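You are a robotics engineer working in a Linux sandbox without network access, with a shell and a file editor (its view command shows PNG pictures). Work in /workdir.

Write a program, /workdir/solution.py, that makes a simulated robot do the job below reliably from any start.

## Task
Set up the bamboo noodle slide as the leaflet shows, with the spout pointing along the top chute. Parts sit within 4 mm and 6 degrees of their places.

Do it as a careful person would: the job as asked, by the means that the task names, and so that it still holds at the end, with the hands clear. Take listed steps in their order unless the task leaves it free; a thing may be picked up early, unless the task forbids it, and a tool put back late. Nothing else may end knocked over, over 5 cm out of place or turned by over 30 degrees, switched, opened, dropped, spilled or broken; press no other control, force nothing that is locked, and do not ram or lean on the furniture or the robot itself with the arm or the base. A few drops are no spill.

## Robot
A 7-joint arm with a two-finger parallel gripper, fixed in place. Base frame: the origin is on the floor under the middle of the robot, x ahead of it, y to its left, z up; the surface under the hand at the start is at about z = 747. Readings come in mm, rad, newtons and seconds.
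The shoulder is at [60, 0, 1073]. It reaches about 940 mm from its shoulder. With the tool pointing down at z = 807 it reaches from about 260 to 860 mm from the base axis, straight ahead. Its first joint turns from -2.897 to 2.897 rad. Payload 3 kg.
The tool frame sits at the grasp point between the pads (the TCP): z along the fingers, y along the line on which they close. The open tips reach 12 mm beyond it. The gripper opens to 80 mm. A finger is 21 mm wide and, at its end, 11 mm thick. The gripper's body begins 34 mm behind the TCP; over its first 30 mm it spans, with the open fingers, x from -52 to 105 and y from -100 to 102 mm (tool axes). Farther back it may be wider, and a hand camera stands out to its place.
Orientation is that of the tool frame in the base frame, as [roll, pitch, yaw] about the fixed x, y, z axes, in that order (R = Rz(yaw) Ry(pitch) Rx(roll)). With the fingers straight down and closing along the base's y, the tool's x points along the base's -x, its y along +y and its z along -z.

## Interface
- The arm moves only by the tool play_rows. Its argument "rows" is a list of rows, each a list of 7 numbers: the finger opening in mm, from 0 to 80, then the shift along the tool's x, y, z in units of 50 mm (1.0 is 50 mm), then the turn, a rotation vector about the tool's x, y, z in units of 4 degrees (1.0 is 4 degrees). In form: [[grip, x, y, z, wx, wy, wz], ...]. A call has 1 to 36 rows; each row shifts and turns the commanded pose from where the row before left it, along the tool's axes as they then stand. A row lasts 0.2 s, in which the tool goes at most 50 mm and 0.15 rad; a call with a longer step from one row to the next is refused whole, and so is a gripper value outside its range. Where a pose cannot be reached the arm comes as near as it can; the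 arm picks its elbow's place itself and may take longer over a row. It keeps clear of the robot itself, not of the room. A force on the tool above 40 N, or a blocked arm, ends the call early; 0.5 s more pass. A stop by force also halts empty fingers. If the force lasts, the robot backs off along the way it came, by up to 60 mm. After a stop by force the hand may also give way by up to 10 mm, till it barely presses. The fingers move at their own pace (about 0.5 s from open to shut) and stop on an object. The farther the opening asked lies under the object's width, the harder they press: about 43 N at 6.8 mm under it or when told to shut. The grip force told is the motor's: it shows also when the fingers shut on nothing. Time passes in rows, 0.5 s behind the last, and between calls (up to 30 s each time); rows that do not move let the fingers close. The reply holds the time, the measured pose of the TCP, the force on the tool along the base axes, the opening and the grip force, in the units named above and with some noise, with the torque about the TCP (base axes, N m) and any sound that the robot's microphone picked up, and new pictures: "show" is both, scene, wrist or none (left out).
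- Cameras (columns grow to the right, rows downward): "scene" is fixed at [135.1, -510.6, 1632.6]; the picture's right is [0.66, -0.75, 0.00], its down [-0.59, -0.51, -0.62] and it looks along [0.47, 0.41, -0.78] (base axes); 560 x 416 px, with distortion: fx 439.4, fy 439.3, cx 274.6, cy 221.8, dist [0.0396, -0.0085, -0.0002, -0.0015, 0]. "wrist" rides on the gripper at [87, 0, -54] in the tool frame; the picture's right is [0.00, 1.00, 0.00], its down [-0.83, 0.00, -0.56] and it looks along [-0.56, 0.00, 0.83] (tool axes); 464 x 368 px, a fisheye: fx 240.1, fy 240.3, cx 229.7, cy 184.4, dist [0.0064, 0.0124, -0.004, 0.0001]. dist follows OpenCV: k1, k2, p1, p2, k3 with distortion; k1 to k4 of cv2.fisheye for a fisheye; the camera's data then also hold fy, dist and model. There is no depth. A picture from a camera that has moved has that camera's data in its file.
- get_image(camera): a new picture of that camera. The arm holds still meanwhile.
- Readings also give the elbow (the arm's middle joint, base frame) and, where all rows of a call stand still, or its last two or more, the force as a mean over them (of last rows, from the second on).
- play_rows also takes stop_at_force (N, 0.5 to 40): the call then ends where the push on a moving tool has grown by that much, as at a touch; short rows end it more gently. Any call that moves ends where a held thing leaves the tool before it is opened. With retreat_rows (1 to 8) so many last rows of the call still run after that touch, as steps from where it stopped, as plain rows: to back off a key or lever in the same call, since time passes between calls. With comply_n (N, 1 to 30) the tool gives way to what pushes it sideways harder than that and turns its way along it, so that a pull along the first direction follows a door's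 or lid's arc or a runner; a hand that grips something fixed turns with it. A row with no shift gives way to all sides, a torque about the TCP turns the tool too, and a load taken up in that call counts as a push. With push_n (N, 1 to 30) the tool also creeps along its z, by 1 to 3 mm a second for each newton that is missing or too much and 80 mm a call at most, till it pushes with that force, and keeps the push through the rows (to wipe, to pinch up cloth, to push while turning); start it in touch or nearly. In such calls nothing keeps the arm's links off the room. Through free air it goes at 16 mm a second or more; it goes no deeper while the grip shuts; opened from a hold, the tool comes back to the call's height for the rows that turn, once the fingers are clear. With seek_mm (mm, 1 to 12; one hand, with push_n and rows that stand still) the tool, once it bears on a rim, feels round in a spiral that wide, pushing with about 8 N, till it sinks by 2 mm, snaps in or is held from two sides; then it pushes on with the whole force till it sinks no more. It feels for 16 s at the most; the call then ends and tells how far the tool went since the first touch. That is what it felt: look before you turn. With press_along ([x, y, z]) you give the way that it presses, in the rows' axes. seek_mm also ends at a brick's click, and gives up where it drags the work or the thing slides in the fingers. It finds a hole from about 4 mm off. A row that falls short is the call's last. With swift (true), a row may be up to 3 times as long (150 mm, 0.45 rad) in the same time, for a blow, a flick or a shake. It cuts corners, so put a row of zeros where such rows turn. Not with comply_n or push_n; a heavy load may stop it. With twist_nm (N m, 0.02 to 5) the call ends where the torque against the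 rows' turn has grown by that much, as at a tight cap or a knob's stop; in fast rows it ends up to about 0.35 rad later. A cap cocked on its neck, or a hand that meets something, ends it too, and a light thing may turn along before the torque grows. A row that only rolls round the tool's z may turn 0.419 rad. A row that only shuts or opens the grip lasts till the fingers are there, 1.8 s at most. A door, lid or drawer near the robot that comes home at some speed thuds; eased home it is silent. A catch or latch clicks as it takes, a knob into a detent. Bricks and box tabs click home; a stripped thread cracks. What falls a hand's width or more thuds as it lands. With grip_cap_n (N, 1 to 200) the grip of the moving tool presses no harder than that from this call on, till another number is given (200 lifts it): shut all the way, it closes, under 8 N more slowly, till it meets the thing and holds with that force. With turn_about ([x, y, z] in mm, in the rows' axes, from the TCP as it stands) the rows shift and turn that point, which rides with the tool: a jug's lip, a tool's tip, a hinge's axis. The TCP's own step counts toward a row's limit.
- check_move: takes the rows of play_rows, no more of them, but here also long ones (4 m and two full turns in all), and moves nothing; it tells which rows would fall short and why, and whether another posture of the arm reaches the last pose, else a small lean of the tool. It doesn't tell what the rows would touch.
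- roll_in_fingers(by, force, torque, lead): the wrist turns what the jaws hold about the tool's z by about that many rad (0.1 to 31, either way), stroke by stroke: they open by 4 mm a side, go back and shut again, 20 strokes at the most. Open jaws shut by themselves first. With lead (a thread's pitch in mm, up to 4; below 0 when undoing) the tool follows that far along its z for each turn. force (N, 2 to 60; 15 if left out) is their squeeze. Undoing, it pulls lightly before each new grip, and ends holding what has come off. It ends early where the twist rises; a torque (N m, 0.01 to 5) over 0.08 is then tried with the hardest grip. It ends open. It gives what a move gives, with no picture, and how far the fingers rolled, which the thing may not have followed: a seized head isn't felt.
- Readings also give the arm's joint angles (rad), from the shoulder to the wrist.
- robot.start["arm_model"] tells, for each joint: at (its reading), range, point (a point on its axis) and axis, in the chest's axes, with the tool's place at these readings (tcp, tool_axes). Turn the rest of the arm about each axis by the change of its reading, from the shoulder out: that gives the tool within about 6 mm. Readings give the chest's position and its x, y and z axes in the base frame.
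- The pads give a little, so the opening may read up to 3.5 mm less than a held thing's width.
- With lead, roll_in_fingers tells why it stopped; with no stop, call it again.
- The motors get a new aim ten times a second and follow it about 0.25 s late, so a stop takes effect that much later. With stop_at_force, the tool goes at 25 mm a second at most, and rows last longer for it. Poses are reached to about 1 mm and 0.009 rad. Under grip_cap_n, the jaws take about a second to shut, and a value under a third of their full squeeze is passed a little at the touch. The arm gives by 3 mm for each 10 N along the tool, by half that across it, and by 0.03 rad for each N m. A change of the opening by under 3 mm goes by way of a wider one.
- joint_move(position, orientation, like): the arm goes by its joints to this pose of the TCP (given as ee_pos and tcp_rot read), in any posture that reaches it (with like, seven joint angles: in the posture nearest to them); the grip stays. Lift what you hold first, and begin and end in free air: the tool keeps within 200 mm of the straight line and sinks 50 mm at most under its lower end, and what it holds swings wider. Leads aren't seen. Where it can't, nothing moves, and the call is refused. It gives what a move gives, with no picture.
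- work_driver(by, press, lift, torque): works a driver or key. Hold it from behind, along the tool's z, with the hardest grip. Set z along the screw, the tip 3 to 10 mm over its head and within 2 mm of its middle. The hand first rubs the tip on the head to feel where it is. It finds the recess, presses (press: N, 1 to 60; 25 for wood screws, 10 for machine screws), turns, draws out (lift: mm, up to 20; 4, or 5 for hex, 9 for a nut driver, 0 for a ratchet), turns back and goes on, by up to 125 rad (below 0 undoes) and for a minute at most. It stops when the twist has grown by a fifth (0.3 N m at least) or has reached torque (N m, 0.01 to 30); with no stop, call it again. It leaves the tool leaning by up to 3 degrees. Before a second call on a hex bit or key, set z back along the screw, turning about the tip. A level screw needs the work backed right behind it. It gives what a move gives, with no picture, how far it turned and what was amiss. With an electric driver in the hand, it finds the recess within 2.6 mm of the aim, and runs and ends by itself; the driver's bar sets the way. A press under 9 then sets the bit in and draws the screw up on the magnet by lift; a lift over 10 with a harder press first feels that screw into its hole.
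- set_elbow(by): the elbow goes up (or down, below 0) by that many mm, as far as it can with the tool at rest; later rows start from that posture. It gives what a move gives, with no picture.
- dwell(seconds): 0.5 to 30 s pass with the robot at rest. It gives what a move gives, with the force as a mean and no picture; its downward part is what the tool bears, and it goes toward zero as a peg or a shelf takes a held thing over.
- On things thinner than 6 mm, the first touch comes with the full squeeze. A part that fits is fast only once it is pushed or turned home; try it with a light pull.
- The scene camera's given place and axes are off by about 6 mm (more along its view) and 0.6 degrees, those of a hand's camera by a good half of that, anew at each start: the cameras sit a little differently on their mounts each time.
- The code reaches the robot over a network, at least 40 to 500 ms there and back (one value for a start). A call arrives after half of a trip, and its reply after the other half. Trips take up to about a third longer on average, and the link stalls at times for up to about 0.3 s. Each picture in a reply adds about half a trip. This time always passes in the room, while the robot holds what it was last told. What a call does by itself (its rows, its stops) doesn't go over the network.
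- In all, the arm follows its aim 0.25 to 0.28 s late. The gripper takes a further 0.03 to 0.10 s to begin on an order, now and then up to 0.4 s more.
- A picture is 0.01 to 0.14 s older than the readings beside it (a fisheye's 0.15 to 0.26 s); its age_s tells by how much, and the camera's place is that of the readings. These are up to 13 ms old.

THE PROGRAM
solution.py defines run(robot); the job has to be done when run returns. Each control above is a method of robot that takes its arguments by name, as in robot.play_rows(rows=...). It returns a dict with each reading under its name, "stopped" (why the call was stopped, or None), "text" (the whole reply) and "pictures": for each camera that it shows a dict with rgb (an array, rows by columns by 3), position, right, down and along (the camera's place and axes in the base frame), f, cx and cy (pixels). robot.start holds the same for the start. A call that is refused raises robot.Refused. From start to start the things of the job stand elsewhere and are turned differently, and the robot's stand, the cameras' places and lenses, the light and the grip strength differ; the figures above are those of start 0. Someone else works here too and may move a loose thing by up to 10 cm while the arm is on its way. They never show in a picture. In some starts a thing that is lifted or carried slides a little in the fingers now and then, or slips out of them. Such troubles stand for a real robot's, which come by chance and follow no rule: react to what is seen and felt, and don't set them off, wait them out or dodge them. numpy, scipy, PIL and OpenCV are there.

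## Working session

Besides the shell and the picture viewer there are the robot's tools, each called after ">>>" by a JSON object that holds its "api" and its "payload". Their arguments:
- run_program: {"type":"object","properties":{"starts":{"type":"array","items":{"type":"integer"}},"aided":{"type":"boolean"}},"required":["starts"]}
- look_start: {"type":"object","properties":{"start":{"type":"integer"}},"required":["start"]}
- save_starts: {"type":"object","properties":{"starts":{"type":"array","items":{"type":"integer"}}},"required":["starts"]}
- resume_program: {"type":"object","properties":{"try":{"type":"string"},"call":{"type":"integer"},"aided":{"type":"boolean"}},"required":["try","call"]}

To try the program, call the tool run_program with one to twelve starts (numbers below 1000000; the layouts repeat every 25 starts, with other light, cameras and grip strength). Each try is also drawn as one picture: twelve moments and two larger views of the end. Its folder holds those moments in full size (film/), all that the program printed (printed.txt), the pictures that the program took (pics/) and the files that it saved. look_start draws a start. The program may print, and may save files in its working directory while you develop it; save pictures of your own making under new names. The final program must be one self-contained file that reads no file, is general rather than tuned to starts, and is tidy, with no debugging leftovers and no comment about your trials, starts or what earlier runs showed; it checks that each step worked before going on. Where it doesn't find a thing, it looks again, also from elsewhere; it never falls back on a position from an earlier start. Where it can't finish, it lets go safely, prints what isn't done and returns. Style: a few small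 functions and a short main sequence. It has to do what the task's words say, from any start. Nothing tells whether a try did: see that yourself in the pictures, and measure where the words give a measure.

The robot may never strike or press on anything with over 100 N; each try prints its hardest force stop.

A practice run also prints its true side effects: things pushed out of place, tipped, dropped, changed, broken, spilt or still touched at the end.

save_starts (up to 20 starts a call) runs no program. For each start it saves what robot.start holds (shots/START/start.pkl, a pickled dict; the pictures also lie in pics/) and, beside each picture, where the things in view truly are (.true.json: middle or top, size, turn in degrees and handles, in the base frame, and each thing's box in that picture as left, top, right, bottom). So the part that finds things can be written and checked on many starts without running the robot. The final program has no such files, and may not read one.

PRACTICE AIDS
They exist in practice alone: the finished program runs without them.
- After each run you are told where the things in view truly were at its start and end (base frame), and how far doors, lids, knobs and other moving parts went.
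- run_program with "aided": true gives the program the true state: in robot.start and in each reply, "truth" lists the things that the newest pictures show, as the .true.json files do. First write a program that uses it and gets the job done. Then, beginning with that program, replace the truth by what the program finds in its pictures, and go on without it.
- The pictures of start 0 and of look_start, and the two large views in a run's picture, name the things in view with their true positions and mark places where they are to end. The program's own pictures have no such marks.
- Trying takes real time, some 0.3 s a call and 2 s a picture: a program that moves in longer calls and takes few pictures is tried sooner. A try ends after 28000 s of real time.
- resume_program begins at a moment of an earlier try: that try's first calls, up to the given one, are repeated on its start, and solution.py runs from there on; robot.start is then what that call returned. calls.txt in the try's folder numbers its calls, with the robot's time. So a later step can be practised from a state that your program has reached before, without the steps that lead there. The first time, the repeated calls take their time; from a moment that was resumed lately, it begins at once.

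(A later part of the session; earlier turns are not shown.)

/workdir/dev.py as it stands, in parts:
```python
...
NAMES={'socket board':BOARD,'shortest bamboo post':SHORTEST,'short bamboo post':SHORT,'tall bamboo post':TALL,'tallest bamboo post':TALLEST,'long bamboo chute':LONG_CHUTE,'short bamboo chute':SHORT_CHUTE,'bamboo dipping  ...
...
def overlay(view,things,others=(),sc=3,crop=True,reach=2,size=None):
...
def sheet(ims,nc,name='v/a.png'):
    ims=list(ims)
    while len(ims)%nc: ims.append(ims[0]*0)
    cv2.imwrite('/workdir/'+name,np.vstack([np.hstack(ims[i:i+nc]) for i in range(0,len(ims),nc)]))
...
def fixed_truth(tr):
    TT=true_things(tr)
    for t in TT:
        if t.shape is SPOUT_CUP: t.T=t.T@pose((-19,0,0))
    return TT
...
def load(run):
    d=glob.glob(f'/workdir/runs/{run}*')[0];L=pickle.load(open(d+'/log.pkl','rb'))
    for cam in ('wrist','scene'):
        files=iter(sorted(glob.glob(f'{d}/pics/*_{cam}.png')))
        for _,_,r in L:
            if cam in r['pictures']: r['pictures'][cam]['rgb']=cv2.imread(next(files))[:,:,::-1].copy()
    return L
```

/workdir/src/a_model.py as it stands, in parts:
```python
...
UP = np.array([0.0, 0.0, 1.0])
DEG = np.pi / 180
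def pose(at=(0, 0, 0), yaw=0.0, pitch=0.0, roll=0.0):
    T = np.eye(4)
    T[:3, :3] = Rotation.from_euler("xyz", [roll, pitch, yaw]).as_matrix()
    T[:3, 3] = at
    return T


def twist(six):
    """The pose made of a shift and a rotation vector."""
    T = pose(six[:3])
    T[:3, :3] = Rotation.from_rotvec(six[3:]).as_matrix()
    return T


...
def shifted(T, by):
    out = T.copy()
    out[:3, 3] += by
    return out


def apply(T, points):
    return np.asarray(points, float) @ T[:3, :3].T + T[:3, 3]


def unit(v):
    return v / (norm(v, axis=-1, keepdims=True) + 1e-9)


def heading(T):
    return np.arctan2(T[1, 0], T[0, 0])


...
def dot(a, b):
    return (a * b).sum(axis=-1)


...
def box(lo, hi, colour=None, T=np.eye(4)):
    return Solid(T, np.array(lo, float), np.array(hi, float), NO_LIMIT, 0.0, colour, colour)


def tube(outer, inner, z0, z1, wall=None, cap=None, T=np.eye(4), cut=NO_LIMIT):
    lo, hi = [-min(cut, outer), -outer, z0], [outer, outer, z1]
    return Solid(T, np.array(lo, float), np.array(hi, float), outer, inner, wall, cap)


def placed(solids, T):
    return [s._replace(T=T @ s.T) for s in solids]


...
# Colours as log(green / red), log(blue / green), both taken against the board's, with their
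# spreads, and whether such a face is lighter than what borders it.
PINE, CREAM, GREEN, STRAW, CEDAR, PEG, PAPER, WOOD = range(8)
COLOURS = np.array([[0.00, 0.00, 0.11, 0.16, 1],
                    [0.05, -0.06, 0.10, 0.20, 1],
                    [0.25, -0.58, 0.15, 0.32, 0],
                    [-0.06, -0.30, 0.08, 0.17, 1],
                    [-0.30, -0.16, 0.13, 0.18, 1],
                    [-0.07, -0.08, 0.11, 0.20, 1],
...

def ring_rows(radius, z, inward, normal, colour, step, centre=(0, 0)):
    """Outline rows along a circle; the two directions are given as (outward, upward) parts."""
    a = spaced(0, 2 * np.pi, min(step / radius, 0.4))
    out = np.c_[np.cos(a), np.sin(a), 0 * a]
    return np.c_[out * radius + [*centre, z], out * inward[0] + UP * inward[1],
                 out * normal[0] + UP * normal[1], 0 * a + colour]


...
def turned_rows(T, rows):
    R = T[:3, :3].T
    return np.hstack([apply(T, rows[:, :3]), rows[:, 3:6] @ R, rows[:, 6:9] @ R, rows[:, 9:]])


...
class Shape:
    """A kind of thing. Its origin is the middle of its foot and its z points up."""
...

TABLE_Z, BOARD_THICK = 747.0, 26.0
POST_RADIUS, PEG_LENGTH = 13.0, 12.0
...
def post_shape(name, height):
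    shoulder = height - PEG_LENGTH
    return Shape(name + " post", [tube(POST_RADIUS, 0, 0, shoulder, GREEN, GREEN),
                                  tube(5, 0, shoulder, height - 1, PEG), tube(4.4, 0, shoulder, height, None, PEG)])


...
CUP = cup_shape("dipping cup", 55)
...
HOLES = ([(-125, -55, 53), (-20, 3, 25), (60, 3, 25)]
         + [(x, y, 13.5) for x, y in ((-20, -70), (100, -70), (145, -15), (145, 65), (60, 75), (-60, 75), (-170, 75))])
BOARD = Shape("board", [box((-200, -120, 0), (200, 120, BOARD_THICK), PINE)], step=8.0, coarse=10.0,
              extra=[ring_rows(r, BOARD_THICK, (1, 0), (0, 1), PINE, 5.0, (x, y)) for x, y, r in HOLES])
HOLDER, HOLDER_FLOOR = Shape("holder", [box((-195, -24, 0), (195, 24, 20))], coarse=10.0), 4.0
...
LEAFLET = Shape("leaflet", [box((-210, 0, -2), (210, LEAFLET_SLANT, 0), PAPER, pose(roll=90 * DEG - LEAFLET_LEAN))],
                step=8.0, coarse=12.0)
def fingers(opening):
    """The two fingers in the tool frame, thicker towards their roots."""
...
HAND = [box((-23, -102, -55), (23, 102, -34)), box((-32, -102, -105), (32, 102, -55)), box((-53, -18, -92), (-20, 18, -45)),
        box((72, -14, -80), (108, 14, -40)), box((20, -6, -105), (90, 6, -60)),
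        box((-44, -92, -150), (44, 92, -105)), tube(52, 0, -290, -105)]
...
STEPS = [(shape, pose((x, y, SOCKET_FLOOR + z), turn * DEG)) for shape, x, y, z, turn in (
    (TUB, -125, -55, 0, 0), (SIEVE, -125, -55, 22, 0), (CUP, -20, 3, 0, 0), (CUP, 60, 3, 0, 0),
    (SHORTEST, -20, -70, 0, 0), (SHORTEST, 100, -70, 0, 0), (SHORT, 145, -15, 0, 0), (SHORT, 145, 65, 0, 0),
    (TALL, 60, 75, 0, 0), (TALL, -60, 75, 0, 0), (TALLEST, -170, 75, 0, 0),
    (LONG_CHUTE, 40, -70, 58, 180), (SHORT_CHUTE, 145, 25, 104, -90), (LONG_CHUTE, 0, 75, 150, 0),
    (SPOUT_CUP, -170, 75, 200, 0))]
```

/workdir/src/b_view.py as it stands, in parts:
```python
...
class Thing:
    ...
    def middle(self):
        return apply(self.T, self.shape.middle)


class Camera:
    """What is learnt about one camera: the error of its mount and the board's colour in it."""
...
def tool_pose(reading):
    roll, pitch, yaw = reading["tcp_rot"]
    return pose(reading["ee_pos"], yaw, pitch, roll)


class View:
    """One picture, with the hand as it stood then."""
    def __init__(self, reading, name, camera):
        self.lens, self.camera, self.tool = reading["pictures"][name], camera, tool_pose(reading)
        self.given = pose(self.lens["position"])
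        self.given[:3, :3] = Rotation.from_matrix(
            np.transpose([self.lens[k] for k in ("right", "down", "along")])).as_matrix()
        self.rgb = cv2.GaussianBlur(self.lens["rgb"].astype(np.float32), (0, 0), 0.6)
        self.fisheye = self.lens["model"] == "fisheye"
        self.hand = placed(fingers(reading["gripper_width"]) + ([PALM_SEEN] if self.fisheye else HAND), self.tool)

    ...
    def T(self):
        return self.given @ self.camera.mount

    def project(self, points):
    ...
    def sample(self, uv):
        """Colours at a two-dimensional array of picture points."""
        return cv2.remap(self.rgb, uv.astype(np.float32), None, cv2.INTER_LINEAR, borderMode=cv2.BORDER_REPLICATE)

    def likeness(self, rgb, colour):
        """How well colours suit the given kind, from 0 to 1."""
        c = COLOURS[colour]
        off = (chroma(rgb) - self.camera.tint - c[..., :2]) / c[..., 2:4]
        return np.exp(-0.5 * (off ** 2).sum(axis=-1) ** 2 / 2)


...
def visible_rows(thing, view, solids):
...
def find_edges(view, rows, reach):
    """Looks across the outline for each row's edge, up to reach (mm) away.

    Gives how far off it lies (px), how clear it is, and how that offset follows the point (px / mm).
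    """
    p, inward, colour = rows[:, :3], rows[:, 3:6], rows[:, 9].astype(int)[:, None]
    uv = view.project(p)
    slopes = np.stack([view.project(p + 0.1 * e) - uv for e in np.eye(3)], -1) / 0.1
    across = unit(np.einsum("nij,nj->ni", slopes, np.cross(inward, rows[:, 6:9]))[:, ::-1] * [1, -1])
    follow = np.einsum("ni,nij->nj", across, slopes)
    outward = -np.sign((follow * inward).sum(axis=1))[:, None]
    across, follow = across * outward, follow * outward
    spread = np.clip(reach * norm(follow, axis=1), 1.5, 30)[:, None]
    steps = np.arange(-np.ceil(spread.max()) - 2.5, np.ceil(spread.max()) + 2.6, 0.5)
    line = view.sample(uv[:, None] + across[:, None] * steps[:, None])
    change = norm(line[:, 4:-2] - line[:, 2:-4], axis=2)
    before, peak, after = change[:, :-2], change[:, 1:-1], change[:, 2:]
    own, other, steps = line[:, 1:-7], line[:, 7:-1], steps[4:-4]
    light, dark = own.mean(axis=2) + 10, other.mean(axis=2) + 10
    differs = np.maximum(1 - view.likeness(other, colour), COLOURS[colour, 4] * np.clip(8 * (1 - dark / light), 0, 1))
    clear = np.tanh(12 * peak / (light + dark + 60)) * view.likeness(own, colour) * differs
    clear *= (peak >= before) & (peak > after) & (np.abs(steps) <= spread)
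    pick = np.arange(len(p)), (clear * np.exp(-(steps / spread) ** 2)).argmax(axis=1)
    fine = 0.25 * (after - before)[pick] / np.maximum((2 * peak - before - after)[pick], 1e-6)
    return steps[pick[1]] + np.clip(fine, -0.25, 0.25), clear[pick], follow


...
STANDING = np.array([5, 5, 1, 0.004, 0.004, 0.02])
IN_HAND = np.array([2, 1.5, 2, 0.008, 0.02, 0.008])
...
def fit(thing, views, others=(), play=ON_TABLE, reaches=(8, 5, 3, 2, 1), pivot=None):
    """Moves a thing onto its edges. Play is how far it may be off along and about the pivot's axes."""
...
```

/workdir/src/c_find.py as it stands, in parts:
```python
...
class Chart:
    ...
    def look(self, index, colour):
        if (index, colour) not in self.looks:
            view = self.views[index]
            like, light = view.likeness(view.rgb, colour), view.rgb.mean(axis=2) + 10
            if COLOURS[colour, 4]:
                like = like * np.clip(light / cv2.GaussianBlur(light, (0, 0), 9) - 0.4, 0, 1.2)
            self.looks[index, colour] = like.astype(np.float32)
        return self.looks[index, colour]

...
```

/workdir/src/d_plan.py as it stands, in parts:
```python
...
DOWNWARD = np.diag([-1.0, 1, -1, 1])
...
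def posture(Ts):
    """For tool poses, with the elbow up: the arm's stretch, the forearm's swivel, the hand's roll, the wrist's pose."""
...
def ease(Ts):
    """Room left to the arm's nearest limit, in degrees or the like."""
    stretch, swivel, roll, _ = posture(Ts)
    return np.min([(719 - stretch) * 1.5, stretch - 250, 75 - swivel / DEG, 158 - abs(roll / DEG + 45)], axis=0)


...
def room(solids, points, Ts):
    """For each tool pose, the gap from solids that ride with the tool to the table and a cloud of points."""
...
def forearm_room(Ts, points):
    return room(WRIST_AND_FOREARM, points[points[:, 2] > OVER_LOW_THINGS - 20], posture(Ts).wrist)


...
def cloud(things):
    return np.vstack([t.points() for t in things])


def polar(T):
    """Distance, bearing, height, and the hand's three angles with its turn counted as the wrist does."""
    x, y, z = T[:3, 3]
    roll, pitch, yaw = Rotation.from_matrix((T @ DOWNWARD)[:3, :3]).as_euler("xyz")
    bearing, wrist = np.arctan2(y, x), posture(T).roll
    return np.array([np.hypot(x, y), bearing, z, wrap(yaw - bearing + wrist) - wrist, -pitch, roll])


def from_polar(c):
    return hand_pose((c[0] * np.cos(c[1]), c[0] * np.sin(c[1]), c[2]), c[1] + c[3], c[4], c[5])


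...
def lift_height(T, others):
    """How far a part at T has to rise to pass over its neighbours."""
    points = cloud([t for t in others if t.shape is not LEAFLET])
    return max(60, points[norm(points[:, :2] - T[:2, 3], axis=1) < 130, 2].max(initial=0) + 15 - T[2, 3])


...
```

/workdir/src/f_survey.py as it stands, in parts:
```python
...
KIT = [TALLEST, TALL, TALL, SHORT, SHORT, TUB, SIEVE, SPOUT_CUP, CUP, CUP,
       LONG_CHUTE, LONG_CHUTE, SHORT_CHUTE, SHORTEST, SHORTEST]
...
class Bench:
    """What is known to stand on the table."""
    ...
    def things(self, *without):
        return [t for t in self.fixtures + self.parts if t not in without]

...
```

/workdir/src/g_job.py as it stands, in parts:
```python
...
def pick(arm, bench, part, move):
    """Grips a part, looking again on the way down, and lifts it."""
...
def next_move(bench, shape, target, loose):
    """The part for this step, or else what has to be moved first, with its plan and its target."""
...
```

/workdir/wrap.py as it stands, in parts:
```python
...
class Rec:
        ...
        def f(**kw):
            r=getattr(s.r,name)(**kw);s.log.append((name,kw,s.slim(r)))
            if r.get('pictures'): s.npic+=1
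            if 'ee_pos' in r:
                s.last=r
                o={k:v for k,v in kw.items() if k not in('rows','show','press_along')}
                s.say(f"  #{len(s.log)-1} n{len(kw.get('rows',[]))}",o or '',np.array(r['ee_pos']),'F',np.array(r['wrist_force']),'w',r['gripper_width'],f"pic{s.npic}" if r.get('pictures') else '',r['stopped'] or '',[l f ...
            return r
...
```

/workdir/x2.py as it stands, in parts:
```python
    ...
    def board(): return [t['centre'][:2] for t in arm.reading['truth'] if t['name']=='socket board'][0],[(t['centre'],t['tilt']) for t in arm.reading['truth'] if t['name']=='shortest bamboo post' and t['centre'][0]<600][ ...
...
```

View /workdir/runs/018_start0/film.png

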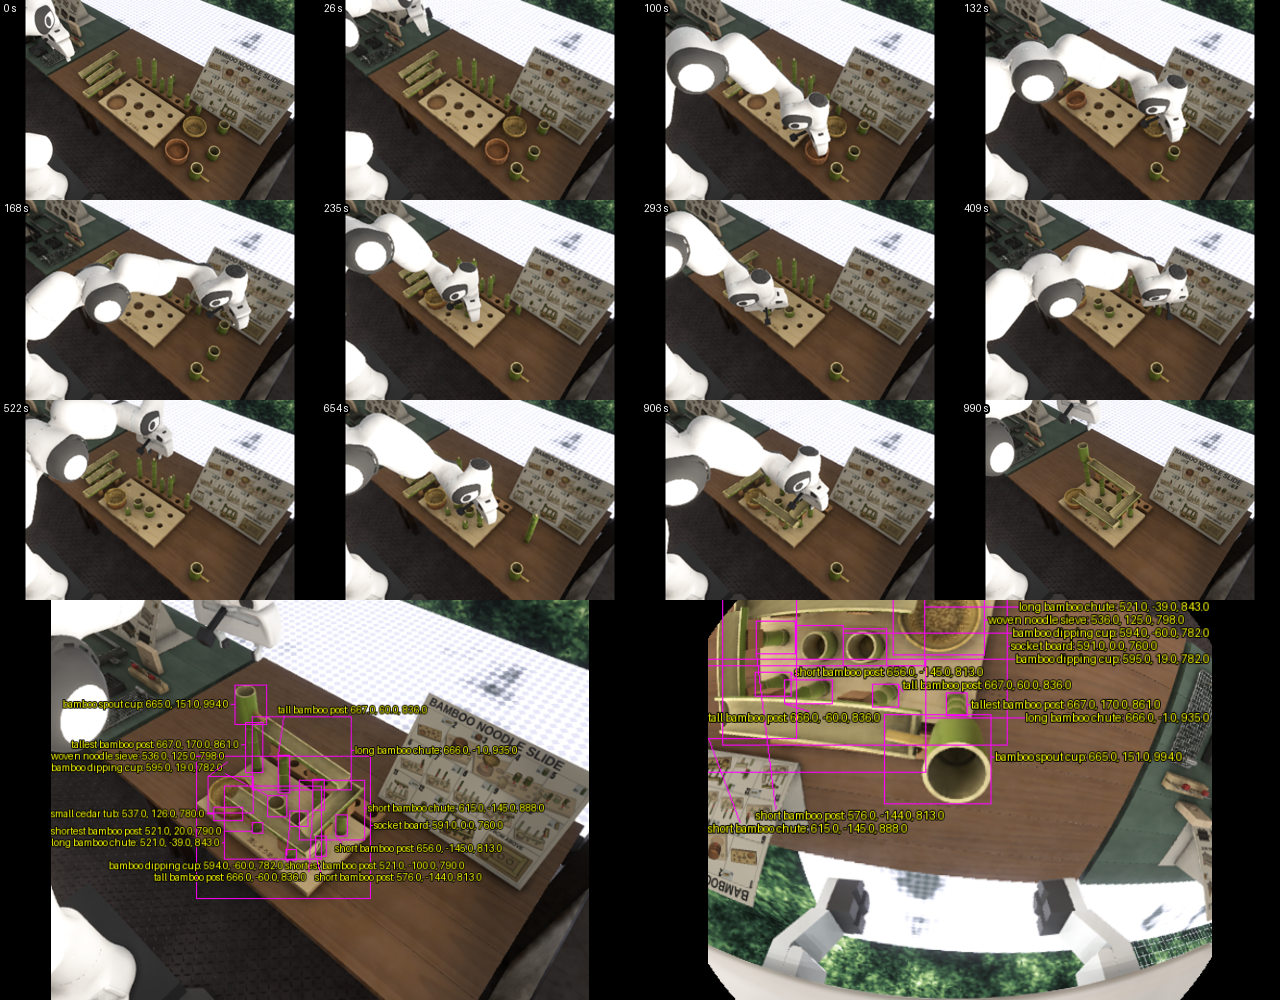

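```bash
cd /workdir && sed -n '/CARRY #76/,/CARRY #155/p' runs/018_start0/trace.txt | grep pic | sed -n '7,11p' | cut -c1-90; cat > t11.py <<'E'
from dev import *
ims=[]
for run,mount,names in (('018_start0',[3.1,-.4,1.1,.4,.1,.2],POSTS),('018_start1',[.5,3,-2.7,-.7,.1,0],POSTS[::3])):
    L=load(run);cam=Camera();cam.mount=twist(np.array(mount)/[1,1,1,57,57,57]);done=set()
    for k,(_,_,r) in enumerate(L):
        if 'wrist' not in r['pictures'] or k<20 or not 20<r['gripper_width']<27: continue
        v=View(r,'wrist',cam);TT=fixed_truth(r['truth'])
        p=min(TT,key=lambda t:norm(apply(t.T,UP*(t.shape.height-25))-v.tool[:3,3]))
        if p.shape in POSTS and p.shape not in done:
            done.add(p.shape);f=fit(p,[v],[],np.array([3,3,3,.02,.02,.02]),(4,3,2,1),v.tool).thing
            # unroll the front line
            zs=np.arange(-5,215,.25);e=apply(inv(f.T),v.T[:3,3]);a0=np.arctan2(e[1],e[0]);a=a0+np.linspace(-1,1,60)
            P=apply(f.T,np.stack(np.broadcast_arrays(13*np.cos(a)[None],13*np.sin(a)[None],zs[:,None]),-1));im=v.sample(v.project(P))
            prof=im[:,20:40].mean(axis=(1,2));d=prof-cv2.GaussianBlur(prof[:,None],(0,0),12)[:,0]
            pk=[(float(zs[i]),round(float(d[i]))) for i in range(2,len(zs)-2) if d[i]==d[max(0,i-20):i+20].max() and d[i]>5 and 2<zs[i]<p.shape.height-14]
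            print(run,k,p.shape.name,pk);ims.append(np.repeat(im[::-1,:,::-1],2,1).astype('u1'))
sheet(ims,len(ims))
E
python t11.py
```

```text
  #86 n3  [521.1  19.7 830.6] F [-0.3  0.2 -0.3] w 24.7 pic49  
  #87 n3  [520.3  18.6 826.3] F [-0.9 -0.1  0. ] w 24.6 pic50  
  #91 n2  [521.3  20.1 801.1] F [ 0.5  0.7 -0.4] w 24.6 pic51  
  #93 n6  [516.   15.3 839.9] F [-1.   0.7 -0.8] w 24.6 pic52  
  #94 n3  [513.5  10.8 833.9] F [ 0.2  0.7 -0.5] w 24.6 pic53  
018_start0 84 shortest post [(34.75, 51)]
018_start0 179 tallest post [(78.0, 9), (125.0, 19), (172.5, 32)]
018_start0 216 short post [(33.25, 16), (80.5, 33)]
018_start0 249 tall post [(31.25, 10), (78.5, 22), (126.5, 38)]
018_start1 92 tallest post [(28.0, 7), (76.25, 6), (123.5, 23), (171.5, 40)]
018_start1 109 shortest post [(34.5, 55)]
```

```bash
cd /workdir && cat > t11.py <<'E'
from dev import *
L=load('018_start0');cam=Camera();cam.mount=twist(np.array([3.1,-.4,1.1,.4,.1,.2])/[1,1,1,57,57,57]);cam.tint=np.array([-.11,-.27],'f');ims=[]
for k,d in ((91,(0,0,0)),(93,(8.3,8.9,-2.6)),(103,(11.2,11.5,-2.8))):
    while 'wrist' not in L[k][2]['pictures']: k+=1
    r=L[k][2];v=View(r,'wrist',cam);TT=fixed_truth(r['truth']);i=int(np.argmin([norm(t.middle()-v.tool[:3,3]) for t in TT]));p=TT[i];o=[t for t in TT if t is not p]
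    p.T=pose(np.array(r['truth'][i]['centre'])+d-UP*35)
    f=fit(p,[v],o,IN_HAND,(5,3,2,1),v.tool);print(k,f.support,f.count)
    im=overlay(v,[f.thing],o,sc=4,crop=False);ims.append(im[150:1050,600:1250])
sheet(ims,3)
E
python t11.py
```

```text
91 0.48536289591828646 82
93 0.5873530324914431 80
107 0.6197165864628819 72
```

View /workdir/v/a.png

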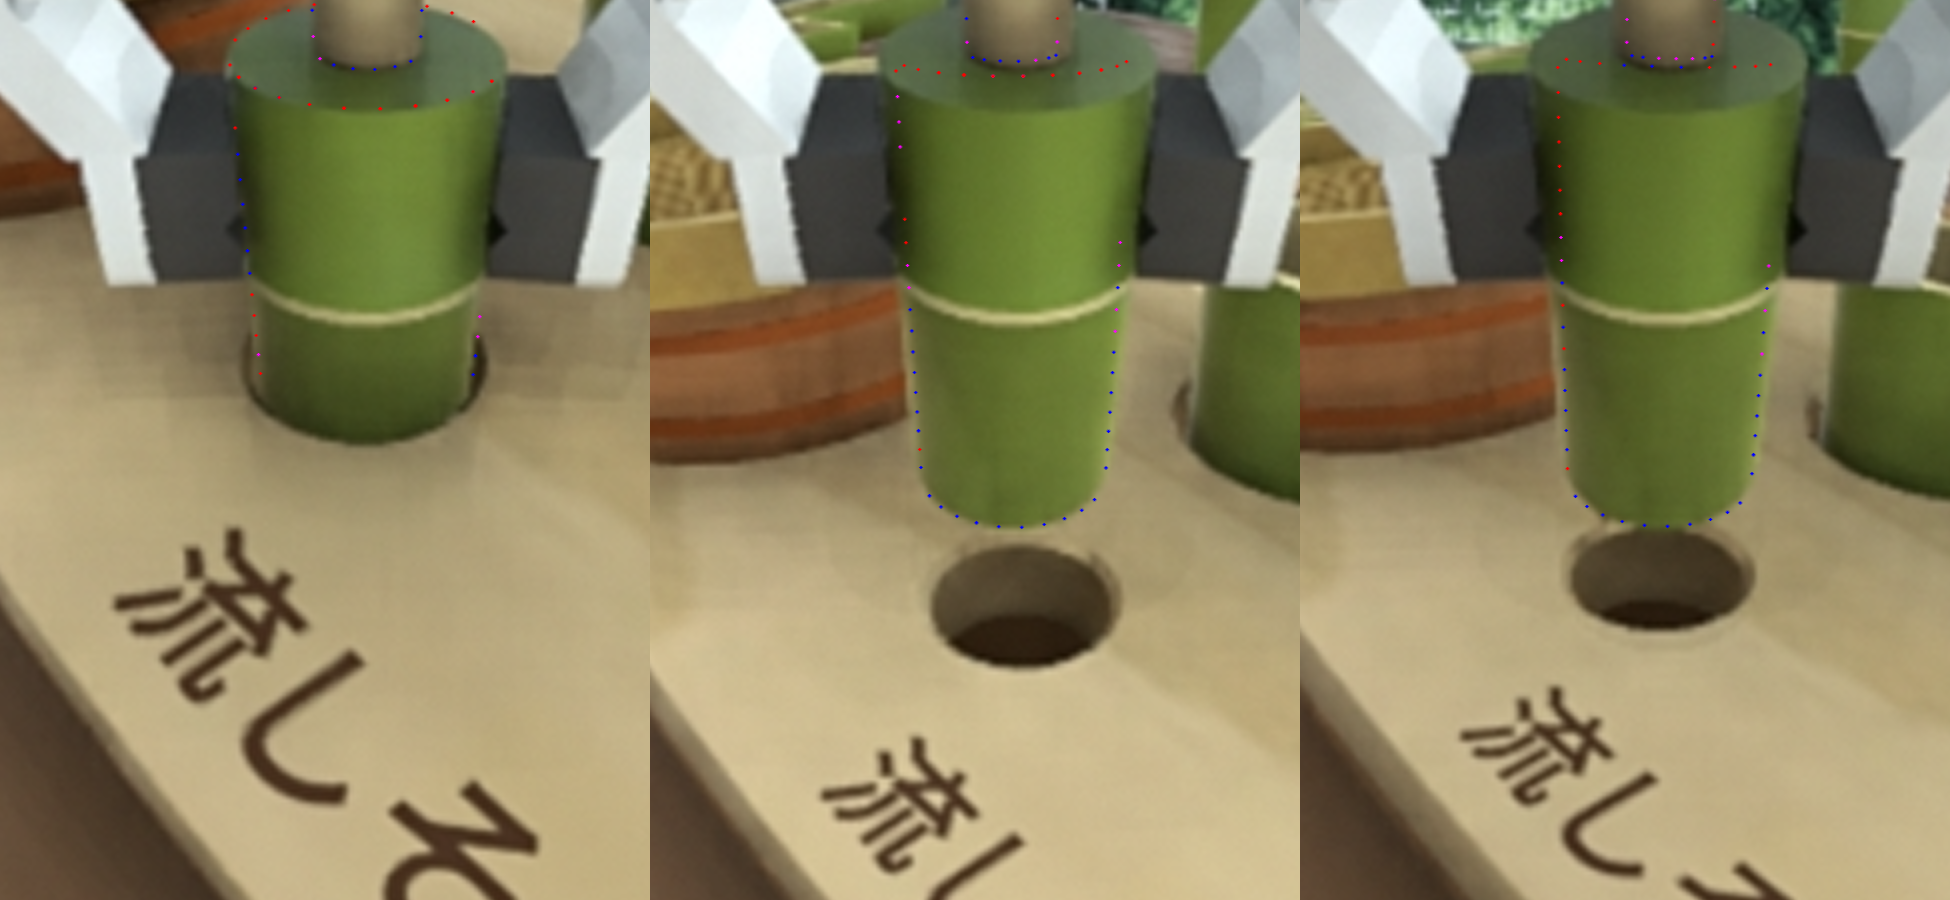

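```bash
cd /workdir && cp -r src /tmp/src_before && python - <<'E'
p='src/a_model.py';s=open(p).read()
s=s.replace('''# spreads, and whether such a face is lighter than what borders it.
PINE, CREAM, GREEN, STRAW, CEDAR, PEG, PAPER, WOOD = range(8)''','''# spreads, and whether such a face may also end where it gets darker, or lighter.
PINE, CREAM, GREEN, STRAW, CEDAR, PEG, PAPER, GLOSS = range(8)''')
a=s.index('COLOURS = np');b=s.index('def ring_rows')
s=s[:a]+'''COLOURS = np.array([[0.00, 0.00, 0.11, 0.16, 1, 0],
                    [0.05, -0.06, 0.10, 0.20, 1, 0],
                    [0.25, -0.58, 0.15, 0.32, 0, 0],
                    [-0.06, -0.30, 0.08, 0.17, 1, 0],
                    [-0.30, -0.16, 0.13, 0.18, 1, 0],
                    [-0.07, -0.08, 0.11, 0.20, 1, 0],
                    [0.09, 0.16, 0.07, 0.12, 1, 0],
                    [0.27, -0.38, 0.14, 0.45, 1, 1]])


'''+s[b:]
s=s.replace('''    return Shape(name + " post", [tube(POST_RADIUS, 0, 0, shoulder, GREEN, GREEN),
                                  tube(5, 0, shoulder, height - 1, PEG), tube(4.4, 0, shoulder, height, None, PEG)])''','''    node = height - 35 - (height + 11) % NODE_SPACING
    solids = [tube(POST_RADIUS, 0, 0, shoulder, GREEN, GLOSS),
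              tube(5, 0, shoulder, height - 1, PEG), tube(4.4, 0, shoulder, height, None, PEG)]
    return Shape(name + " post", solids,
                 extra=[ring_rows(13.6, node + 0.7 * side, (0, side), (1, 0), GLOSS, 3) for side in (-1, 1)])'''.replace("height - 35 - (height + 11) % NODE_SPACING","np.arange(35, shoulder, 46)[-1]"))
open(p,'w').write(s)
p='src/b_view.py';s=open(p).read()
s=s.replace('''    differs = np.maximum(1 - view.likeness(other, colour), COLOURS[colour, 4] * np.clip(8 * (1 - dark / light), 0, 1))
''','''    shade = np.maximum(COLOURS[colour, 4] * (1 - dark / light), COLOURS[colour, 5] * (1 - light / dark))
    differs = np.maximum(1 - view.likeness(other, colour), np.minimum(8 * shade, 1))
''')
open(p,'w').write(s)
p='src/c_find.py';s=open(p).read()
s=s.replace("if COLOURS[colour, 4]:","if COLOURS[colour, 4] > COLOURS[colour, 5]:")
open(p,'w').write(s)
E
cat > t13.py <<'E'
from dev import *
out={};ims=[]
for run,mount,tint in (('017',[3.,-.6,1.1,.4,.1,.2],(-.11,-.27)),('018_start0',[3.1,-.4,1.1,.4,.1,.2],(-.11,-.27)),('018_start1',[.5,3,-2.7,-.7,.1,0],None)):
  L=load(run);cam=Camera();cam.mount=twist(np.array(mount)/[1,1,1,57,57,57]);cam.tint=np.array(tint,'f') if tint else pickle.load(open(f'runs/{run}/state18.pkl','rb'))['tint']
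  for k in range(18,min(len(L),300)):
    r=L[k][2]
    if 'wrist' not in r['pictures']: continue
    if not (r['gripper_width']<27 and r['gripper_width']>20): continue
    v=View(r,'wrist',cam);TT=fixed_truth(r['truth']);tr=[t for t in r['truth'] if t['name'] in NAMES]
    b=[t for t in TT if t.shape is BOARD]
    if not b: continue
    b=b[0];fb=fit(b,[v],[t for t in TT if t is not b],STANDING,(3,2,1))
    if fb.count<80: continue
    err=fb.thing.T@inv(b.T)
    for p,t in zip(TT,tr):
        loc=apply(inv(v.tool),apply(p.T,UP*(p.shape.height-25)))
        if p.shape in POSTS and t['tilt']<=1 and norm(loc)<25 and p.T[2,3]>772:
            o=[t for t in TT if t is not p]
            f=fit(p,[v],o,IN_HAND,(4,3,2,1),v.tool)
            R=pose(yaw=heading(v.tool@DOWNWARD))[:3,:3]
            e=(f.thing.T[:3,3]-apply(err,p.T[:3,3]))@R;em=(f.thing.middle()-apply(err,p.middle()))@R
            worst=0
            if k%3==0:
              for x,z,a in ((-6,3,13),(6,0,-12),(0,12,0),(0,6,6),(-5,0,0)):
                g=fit(Thing(p.shape,v.tool@pose((x,0,z),pitch=a*DEG)@inv(v.tool)@f.thing.T),[v],o,IN_HAND*[3,1,3,1,4,1],(5,3,2,1),v.tool)
                if norm(g.thing.T[:3,3]-f.thing.T[:3,3])>3: worst=max(worst,g.support/f.support)
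            out.setdefault((run[-1],p.shape.name),[]).append(np.r_[e,em,f.support,worst])
            if len(out[run[-1],p.shape.name])==1: ims.append(overlay(v,[f.thing],o,sc=4,size=(230,600)))
for n,a in out.items(): print(n,len(a),np.mean(a,0)[:7],np.std(a,0)[:3],'worst false',np.max(a,0)[7].round(2))
sheet(ims,len(ims))
E
python t13.py
```

```text
('7', 'shortest post') 8 [ 1.88 -0.31  0.51  1.75 -0.27  0.51  0.71] [0.71 0.72 0.56] worst false 0.81
('7', 'short post') 6 [1.52 0.36 0.87 1.67 0.69 0.87 0.73] [0.29 0.35 0.26] worst false 0.62
('7', 'tall post') 8 [ 1.24 -0.2   0.94  1.01 -0.11  0.93  0.65] [0.94 0.45 0.28] worst false 1.0
('7', 'tallest post') 4 [ 0.73 -0.02  1.81  0.28 -0.21  1.81  0.71] [0.42 0.35 0.34] worst false 0.7
('0', 'shortest post') 11 [ 1.81 -0.03  0.65  1.81 -0.03  0.64  0.75] [0.63 0.53 0.88] worst false 0.81
('0', 'short post') 9 [1.57 0.38 0.94 1.4  0.64 0.94 0.69] [0.77 0.3  0.39] worst false 0.78
('0', 'tall post') 9 [1.61 0.36 0.85 1.42 0.36 0.85 0.67] [0.58 0.35 0.62] worst false 0.91
('0', 'tallest post') 5 [ 0.74 -0.58  1.75  0.43 -0.12  1.74  0.7 ] [0.31 0.36 0.24] worst false 0.69
('1', 'tallest post') 4 [ 2.84 -0.14  0.81  1.97  0.06  0.8   0.78] [1.43 0.37 0.37] worst false 0.65
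('1', 'shortest post') 9 [ 2.87 -0.12  0.77  2.77 -0.08  0.76  0.7 ] [0.46 0.19 0.34] worst false 0.88
```

View /workdir/v/a.png

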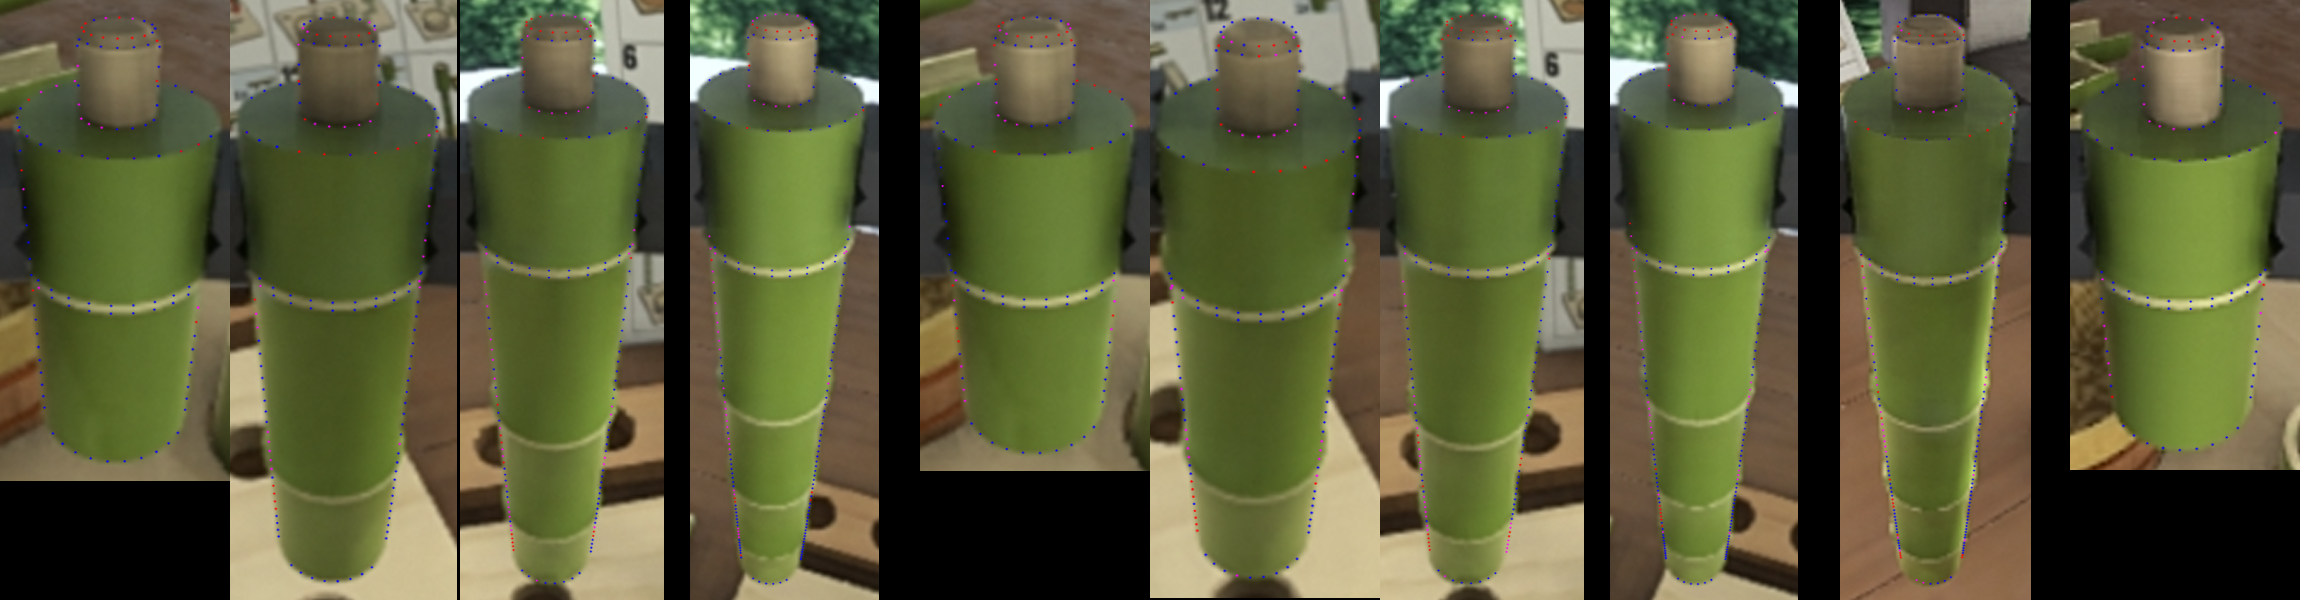

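```bash
cd /workdir && cat > t14.py <<'E'
from dev import *
out={}
for run in ('018_start0','018_start1'):
  L=load(run);cam=Camera();st=pickle.load(open(f'runs/{run}/state18.pkl','rb'));cam.mount,cam.tint=st['mount'],st['tint']
  for k in range(18,min(len(L),330)):
    r=L[k][2]
    if 'wrist' not in r['pictures']: continue
    v=View(r,'wrist',cam);TT=fixed_truth(r['truth']);tr=[t for t in r['truth'] if t['name'] in NAMES]
    b=[t for t in TT if t.shape is BOARD]
    if not b: continue
    b=b[0];fb=fit(b,[v],[t for t in TT if t is not b],STANDING,(3,2,1))
    if fb.count<100: continue
    err=fb.thing.T@inv(b.T)
    for p,t in zip(TT,tr):
        d=norm(apply(p.T,UP*(p.shape.height-25))-v.T[:3,3])
        if p.shape in (*POSTS,CUP) and t['tilt']==0 and d<220:
            q=Thing(p.shape,err@p.T);rows=visible_rows(q,v,[s for o in TT if o is not p for s in o.solids()])
            if not len(rows): continue
            off,cl,fo=find_edges(v,rows,2.5);mm=off/norm(fo,axis=1);own=turned_rows(inv(q.T),rows);e=apply(inv(q.T),v.T[:3,3]);front=(own[:,:2]@unit(e[:2]))/np.maximum(norm(own[:,:2],axis=1),1)
            for o,m,c,f in zip(own,mm,cl,front):
                if c<.3: continue
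                r_=round(float(norm(o[:2])),1);flank=abs(o[5])<.1 and abs(o[8])<.1
                z=o[2]-p.shape.height
                key=('flank',r_) if flank else ('foot' if o[2]<.1 else 'node' if r_==13.6 else f'z{z:.0f}',r_,'wall%+d'%round(o[5]) if abs(o[5])>.5 else 'cap','front' if f>.7 else 'back' if f<-.7 else 'side')
                out.setdefault((p.shape is CUP,*key),{}).setdefault((run[-1],d<130),[]).append(m)
for key in sorted(out,key=str):
    if sum(map(len,out[key].values()))>40: print(key,'  '.join(f"{a[0]}{'n' if a[1] else 'f'} {np.median(m):+.2f}({len(m)})" for a,m in sorted(out[key].items())))
E
python t14.py
```

```text
(False, 'flank', 13.0) 0f -0.33(3784)  0n -0.07(1244)  1f -0.20(1693)  1n -0.40(630)
(False, 'flank', 5.0) 0f -0.13(475)  0n -0.23(202)  1f +0.02(154)  1n -0.54(59)
(False, 'foot', 13.0, 'wall+1', 'front') 0f -1.32(7)  0n -1.02(74)  1f -2.39(21)  1n -0.15(14)
(False, 'node', 13.6, 'wall+1', 'front') 0f -0.79(481)  0n -1.35(154)  1f -0.65(157)  1n -1.79(62)
(False, 'node', 13.6, 'wall+1', 'side') 0f -0.90(187)  0n -1.12(55)  1f -0.62(63)  1n -1.22(25)
(False, 'node', 13.6, 'wall-1', 'front') 0f +1.07(455)  0n +1.21(146)  1f +1.45(145)  1n +1.55(40)
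(False, 'node', 13.6, 'wall-1', 'side') 0f +1.48(109)  0n +1.64(39)  1f +1.20(40)  1n +1.50(15)
(False, 'z-0', 4.4, 'cap', 'back') 0f +0.54(43)  0n +0.18(19)  1f +1.07(14)  1n +0.68(6)
(False, 'z-0', 4.4, 'cap', 'front') 0f +0.30(57)  0n +0.66(11)  1f -0.22(10)  1n +2.19(1)
(False, 'z-0', 4.4, 'cap', 'side') 0f +0.63(74)  0n +0.51(49)  1f +0.59(26)  1n +0.01(20)
(False, 'z-1', 5.0, 'wall-1', 'front') 0n +1.12(26)  1f +1.05(3)  1n +1.71(27)
(False, 'z-12', 13.0, 'cap', 'back') 0f +0.80(211)  0n +0.81(82)  1f +1.09(67)  1n +1.32(17)
(False, 'z-12', 13.0, 'cap', 'front') 0f -0.85(319)  0n -0.61(113)  1f -1.36(108)  1n -1.63(32)
(False, 'z-12', 13.0, 'cap', 'side') 0f +0.29(821)  0n +0.31(265)  1f +0.41(271)  1n +0.42(88)
(False, 'z-12', 13.0, 'wall-1', 'front') 0f +0.89(10)  0n +1.45(24)  1f +1.24(6)  1n +1.23(1)
(False, 'z-12', 5.0, 'wall+1', 'front') 0f -1.65(181)  0n -1.65(90)  1f -1.73(49)  1n -1.93(24)
(False, 'z-12', 5.0, 'wall+1', 'side') 0f -1.62(84)  0n -1.37(48)  1f -1.41(31)  1n -1.84(15)
(False, 'z0', 4.4, 'cap', 'back') 0f +0.51(186)  0n +0.56(65)  1f +0.88(58)  1n +0.50(29)
(False, 'z0', 4.4, 'cap', 'front') 0f +0.31(174)  0n +0.64(46)  1f -0.08(52)  1n +1.05(5)
(False, 'z0', 4.4, 'cap', 'side') 0f +0.42(382)  0n +0.48(125)  1f +0.65(123)  1n +0.35(48)
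(True, 'flank', 24.0) 0f -0.68(1202)  0n -0.27(119)  1f -0.35(2129)  1n -0.36(79)
(True, 'foot', 24.0, 'wall+1', 'front') 0n -1.57(51)  1n -1.84(36)
(True, 'z-0', 20.0, 'cap', 'back') 0f -1.11(183)  0n -1.09(11)  1f -1.19(133)  1n -1.70(25)
(True, 'z-0', 20.0, 'cap', 'front') 0f +0.93(188)  0n +1.06(11)  1f +1.15(142)  1n +1.41(14)
(True, 'z-0', 20.0, 'cap', 'side') 0f -0.31(359)  0n -0.84(24)  1f -0.56(263)  1n -0.62(32)
(True, 'z-0', 24.0, 'cap', 'back') 0f +1.22(188)  0n +1.10(6)  1f +1.38(139)  1n +1.54(19)
(True, 'z-0', 24.0, 'cap', 'front') 0f -0.93(233)  0n -0.92(12)  1f -1.20(182)  1n -1.49(28)
(True, 'z-0', 24.0, 'cap', 'side') 0f -0.00(373)  0n +0.36(22)  1f +0.30(315)  1n -0.09(25)
(True, 'z-0', 24.0, 'wall-1', 'front') 0f +0.98(199)  0n +0.92(12)  1f +1.20(180)  1n +1.49(28)
(True, 'z-0', 24.0, 'wall-1', 'side') 0f +0.95(50)  0n +1.05(4)  1f +1.02(85)  1n +0.99(6)
(True, 'z0', 20.0, 'cap', 'back') 0f -0.97(684)  0n -1.31(73)  1f -1.15(827)  1n -1.69(30)
(True, 'z0', 20.0, 'cap', 'front') 0f +0.93(753)  0n +1.16(82)  1f +1.14(968)  1n +1.35(41)
(True, 'z0', 20.0, 'cap', 'side') 0f -0.29(1398)  0n -0.50(160)  1f -0.47(1673)  1n -0.41(62)
(True, 'z0', 24.0, 'cap', 'back') 0f +1.25(689)  0n +1.33(62)  1f +1.38(925)  1n +1.92(21)
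(True, 'z0', 24.0, 'cap', 'front') 0f -0.86(914)  0n -1.37(105)  1f -1.19(1145)  1n -1.62(37)
(True, 'z0', 24.0, 'cap', 'side') 0f +0.08(1469)  0n +0.01(130)  1f +0.06(1844)  1n -0.42(50)
(True, 'z0', 24.0, 'wall-1', 'front') 0f +0.92(762)  0n +1.37(105)  1f +1.19(1135)  1n +1.62(37)
(True, 'z0', 24.0, 'wall-1', 'side') 0f +0.91(227)  0n +0.95(31)  1f +1.04(449)  1n +1.26(14)
```

```bash
cd /workdir && cat > t15.py <<'E'
from dev import *
import dev
data=[]
for run in ('018_start0','018_start1'):
  L=load(run);cam=Camera();st=pickle.load(open(f'runs/{run}/state18.pkl','rb'));cam.mount,cam.tint=st['mount'],st['tint']
  for k in range(18,min(len(L),300),2):
    r=L[k][2]
    if 'wrist' not in r['pictures']: continue
    v=View(r,'wrist',cam);TT=fixed_truth(r['truth']);tr=[t for t in r['truth'] if t['name'] in NAMES]
    b=[t for t in TT if t.shape is BOARD]
    if b and norm(b[0].middle()-v.T[:3,3])<300: data.append((run[-1],v,TT,tr,b[0]))
for dz,ez,dr,er in [(0,0,0,0),(2,0,0,0),(2,1,0,0),(3,1,0,0),(3,0,0,0)]:
    B=Shape("board", [box((-200+er, -120+er, 0), (200-er, 120-er, 26-ez), PINE)], step=8.0, coarse=10.0)
    B.rows=np.vstack([B.rows]+[ring_rows(r+dr, 26-dz, (1, 0), (0, 1), PINE, 5.0, (x, y)) for x, y, r in HOLES]);B.solids=[box((-200,-120,0),(200,120,26-max(dz,ez)))]
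    res={}
    for s,v,TT,tr,b in data:
        o=[t for t in TT if t is not b];fb=fit(Thing(B,b.T),[v],o,STANDING*[1,1,3,2,2,1],(3,2,1))
        if fb.count<100: continue
        err=fb.thing.T@inv(b.T)
        rows=visible_rows(fb.thing,v,[x for t in o for x in t.solids()]);off,cl,fo=find_edges(v,rows,2);mm=off/norm(fo,axis=1);own=turned_rows(inv(fb.thing.T),rows)
        edge=(abs(own[:,0])>197)|(abs(own[:,1])>117);f=dot(rows[:,3:5],unit((v.T[:3,3]-rows[:,:3])[:,:2]));big=np.hypot(own[:,0]+125,own[:,1]+55)<55
        for n,m in (('edge',edge),('hole',~edge&~big),('tub',big)):
            for n2,m2 in (('-near',(f<-.7) if n=='edge' else (f>.7)),('-far',(f>.7) if n=='edge' else f<-.7),('-side',abs(f)<.5)):
                res.setdefault(n+n2,[]).extend(mm[m&m2&(cl>.3)])
        for p,t in zip(TT,tr):
            if p.shape is CUP and t['tilt']==0 and norm(p.middle()-v.T[:3,3])<200:
                q=Thing(CUP,err@p.T);g=fit(q,[v],[x for x in TT if x is not p],np.array([5,5,5,1e-4,1e-4,.1]),(3,2,1))
                if g.count>90:
                    d=g.thing.T[:3,3]-q.T[:3,3];res.setdefault('cupx'+s,[]).append(d[:2]@unit((q.middle()-v.T[:3,3])[:2]));res.setdefault('cupz'+s,[]).append(d[2])
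    print((dz,ez,dr,er),' '.join(f"{n} {np.median(a):+.2f}" for n,a in sorted(res.items()) if len(a)),flush=True)
E
python t15.py
```

```text
(0, 0, 0, 0) cupx0 -0.02 cupx1 +0.27 cupz0 +1.51 cupz1 +1.43 edge-far +0.06 edge-near -0.11 edge-side -0.02 hole-far +0.23 hole-near +0.07 hole-side -0.17 tub-far +0.14 tub-near +0.08 tub-side -0.87
(2, 0, 0, 0) cupx0 -0.63 cupx1 -0.56 cupz0 +0.52 cupz1 -0.12 edge-far -0.28 edge-near -0.01 edge-side -0.02 hole-far -0.12 hole-near +0.32 hole-side -0.10 tub-far -0.28 tub-near +0.06 tub-side -0.72
(2, 1, 0, 0) cupx0 -0.37 cupx1 -0.15 cupz0 +0.04 cupz1 -0.37 edge-far -0.09 edge-near -0.07 edge-side -0.02 hole-far +0.04 hole-near +0.21 hole-side -0.10 tub-far -0.03 tub-near +0.10 tub-side -0.84
(3, 1, 0, 0) cupx0 -0.62 cupx1 -0.59 cupz0 -0.47 cupz1 -1.11 edge-far -0.27 edge-near -0.01 edge-side -0.01 hole-far -0.13 hole-near +0.35 hole-side -0.10 tub-far -0.29 tub-near +0.12 tub-side -0.76
(3, 0, 0, 0) cupx0 -1.06 cupx1 -0.71 cupz0 +0.14 cupz1 -0.95 edge-far -0.38 edge-near +0.03 edge-side -0.01 hole-far -0.31 hole-near +0.43 hole-side -0.12 tub-far -0.45 tub-near +0.07 tub-side -0.56
```

```bash
cd /workdir && python - <<'E'
p='src/a_model.py';s=open(p).read()
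s=s.replace("TABLE_Z, BOARD_THICK = 747.0, 26.0","TABLE_Z, BOARD_THICK, BOARD_BEVEL = 747.0, 26.0, 1.4")
s=s.replace("(200, 120, BOARD_THICK), PINE)]","(200, 120, BOARD_THICK - BOARD_BEVEL), PINE)]").replace("ring_rows(r, BOARD_THICK, ","ring_rows(r, BOARD_THICK - BOARD_BEVEL, ")
open(p,'w').write(s)
E
cat >> dev.py <<'E'
def state(path):
    d=pickle.load(open(glob.glob('/workdir/runs/'+path+'.pkl')[0],'rb'));S={s.name:s for s in (*KIT,BOARD,HOLDER,LEAFLET)}
    fx=[Thing(S[n],T) for n,T in d['fix']];b=Bench(fx[0]);b.fixtures=fx;b.parts=[Thing(S[n],T) for n,T in d['parts']];b.extent=d['extent']
    cam=Camera();cam.mount,cam.tint=d['mount'],d['tint'];return b,cam
E
cat > t11.py <<'E'
from dev import *
b,cam=state('018_start1/state346');L=pickle.load(open('runs/018_start1/log.pkl','rb'));T0=tool_pose(L[346][2])
pl=b.placed();shape,spot=STEPS[pl.index(None)]
part,move,target=next_move(b,shape,b.board.T@spot,[t for t in b.parts if t not in pl])
print(polar(T0),polar(move.pick),lift_height(part.T,b.things(part)))
pts=cloud(b.things());sol=HAND+fingers(80)
for h in range(800,1100,25):
    g=shifted(move.pick,UP*(h-move.pick[2,3]));c=polar(g);c[0]=600
    print(h,ease(g),posture(g).stretch,room(sol,pts,[g]),forearm_room([g],pts),ease(from_polar(c)))
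E
python t11.py
```

```text
[ 650.79    0.15 1047.9     0.52   -0.26   -0.  ] [811.97   0.85 792.39   1.29  -0.17  -0.02] 180.54647184542637
800 33.65990172868021 696.5600655142132 [16.15] [22.63] 61.81890669870876
825 36.12203688043667 694.9186420797089 [16.93] [30.] 62.40806708317749
850 37.24574526582023 694.1695031561198 [17.9] [30.] 62.94590129420351
875 37.02645695003088 694.3156953666461 [30.] [30.] 63.431475244386505
900 35.46484929065758 695.3567671395616 [30.] [30.] 63.865270375395674
925 32.56684921368003 697.28876719088 [30.] [30.] 64.24875483997553
950 28.343535361799468 700.1043097588004 [30.] [30.] 64.58402283821523
975 22.81095089121129 703.7926994058591 [30.] [30.] 64.87350045085537
1000 15.989847832173325 708.3401014452178 [30.] [30.] 65.11971077183753
1025 7.905413832415775 713.7297241117228 [30.] [30.] 65.32508816407673
1050 -1.4148551536062541 719.9432367690708 [30.] [30.] 65.49182997207207
1075 -11.962765784955081 726.97517718997 [30.] [30.] 65.62177312555187
```

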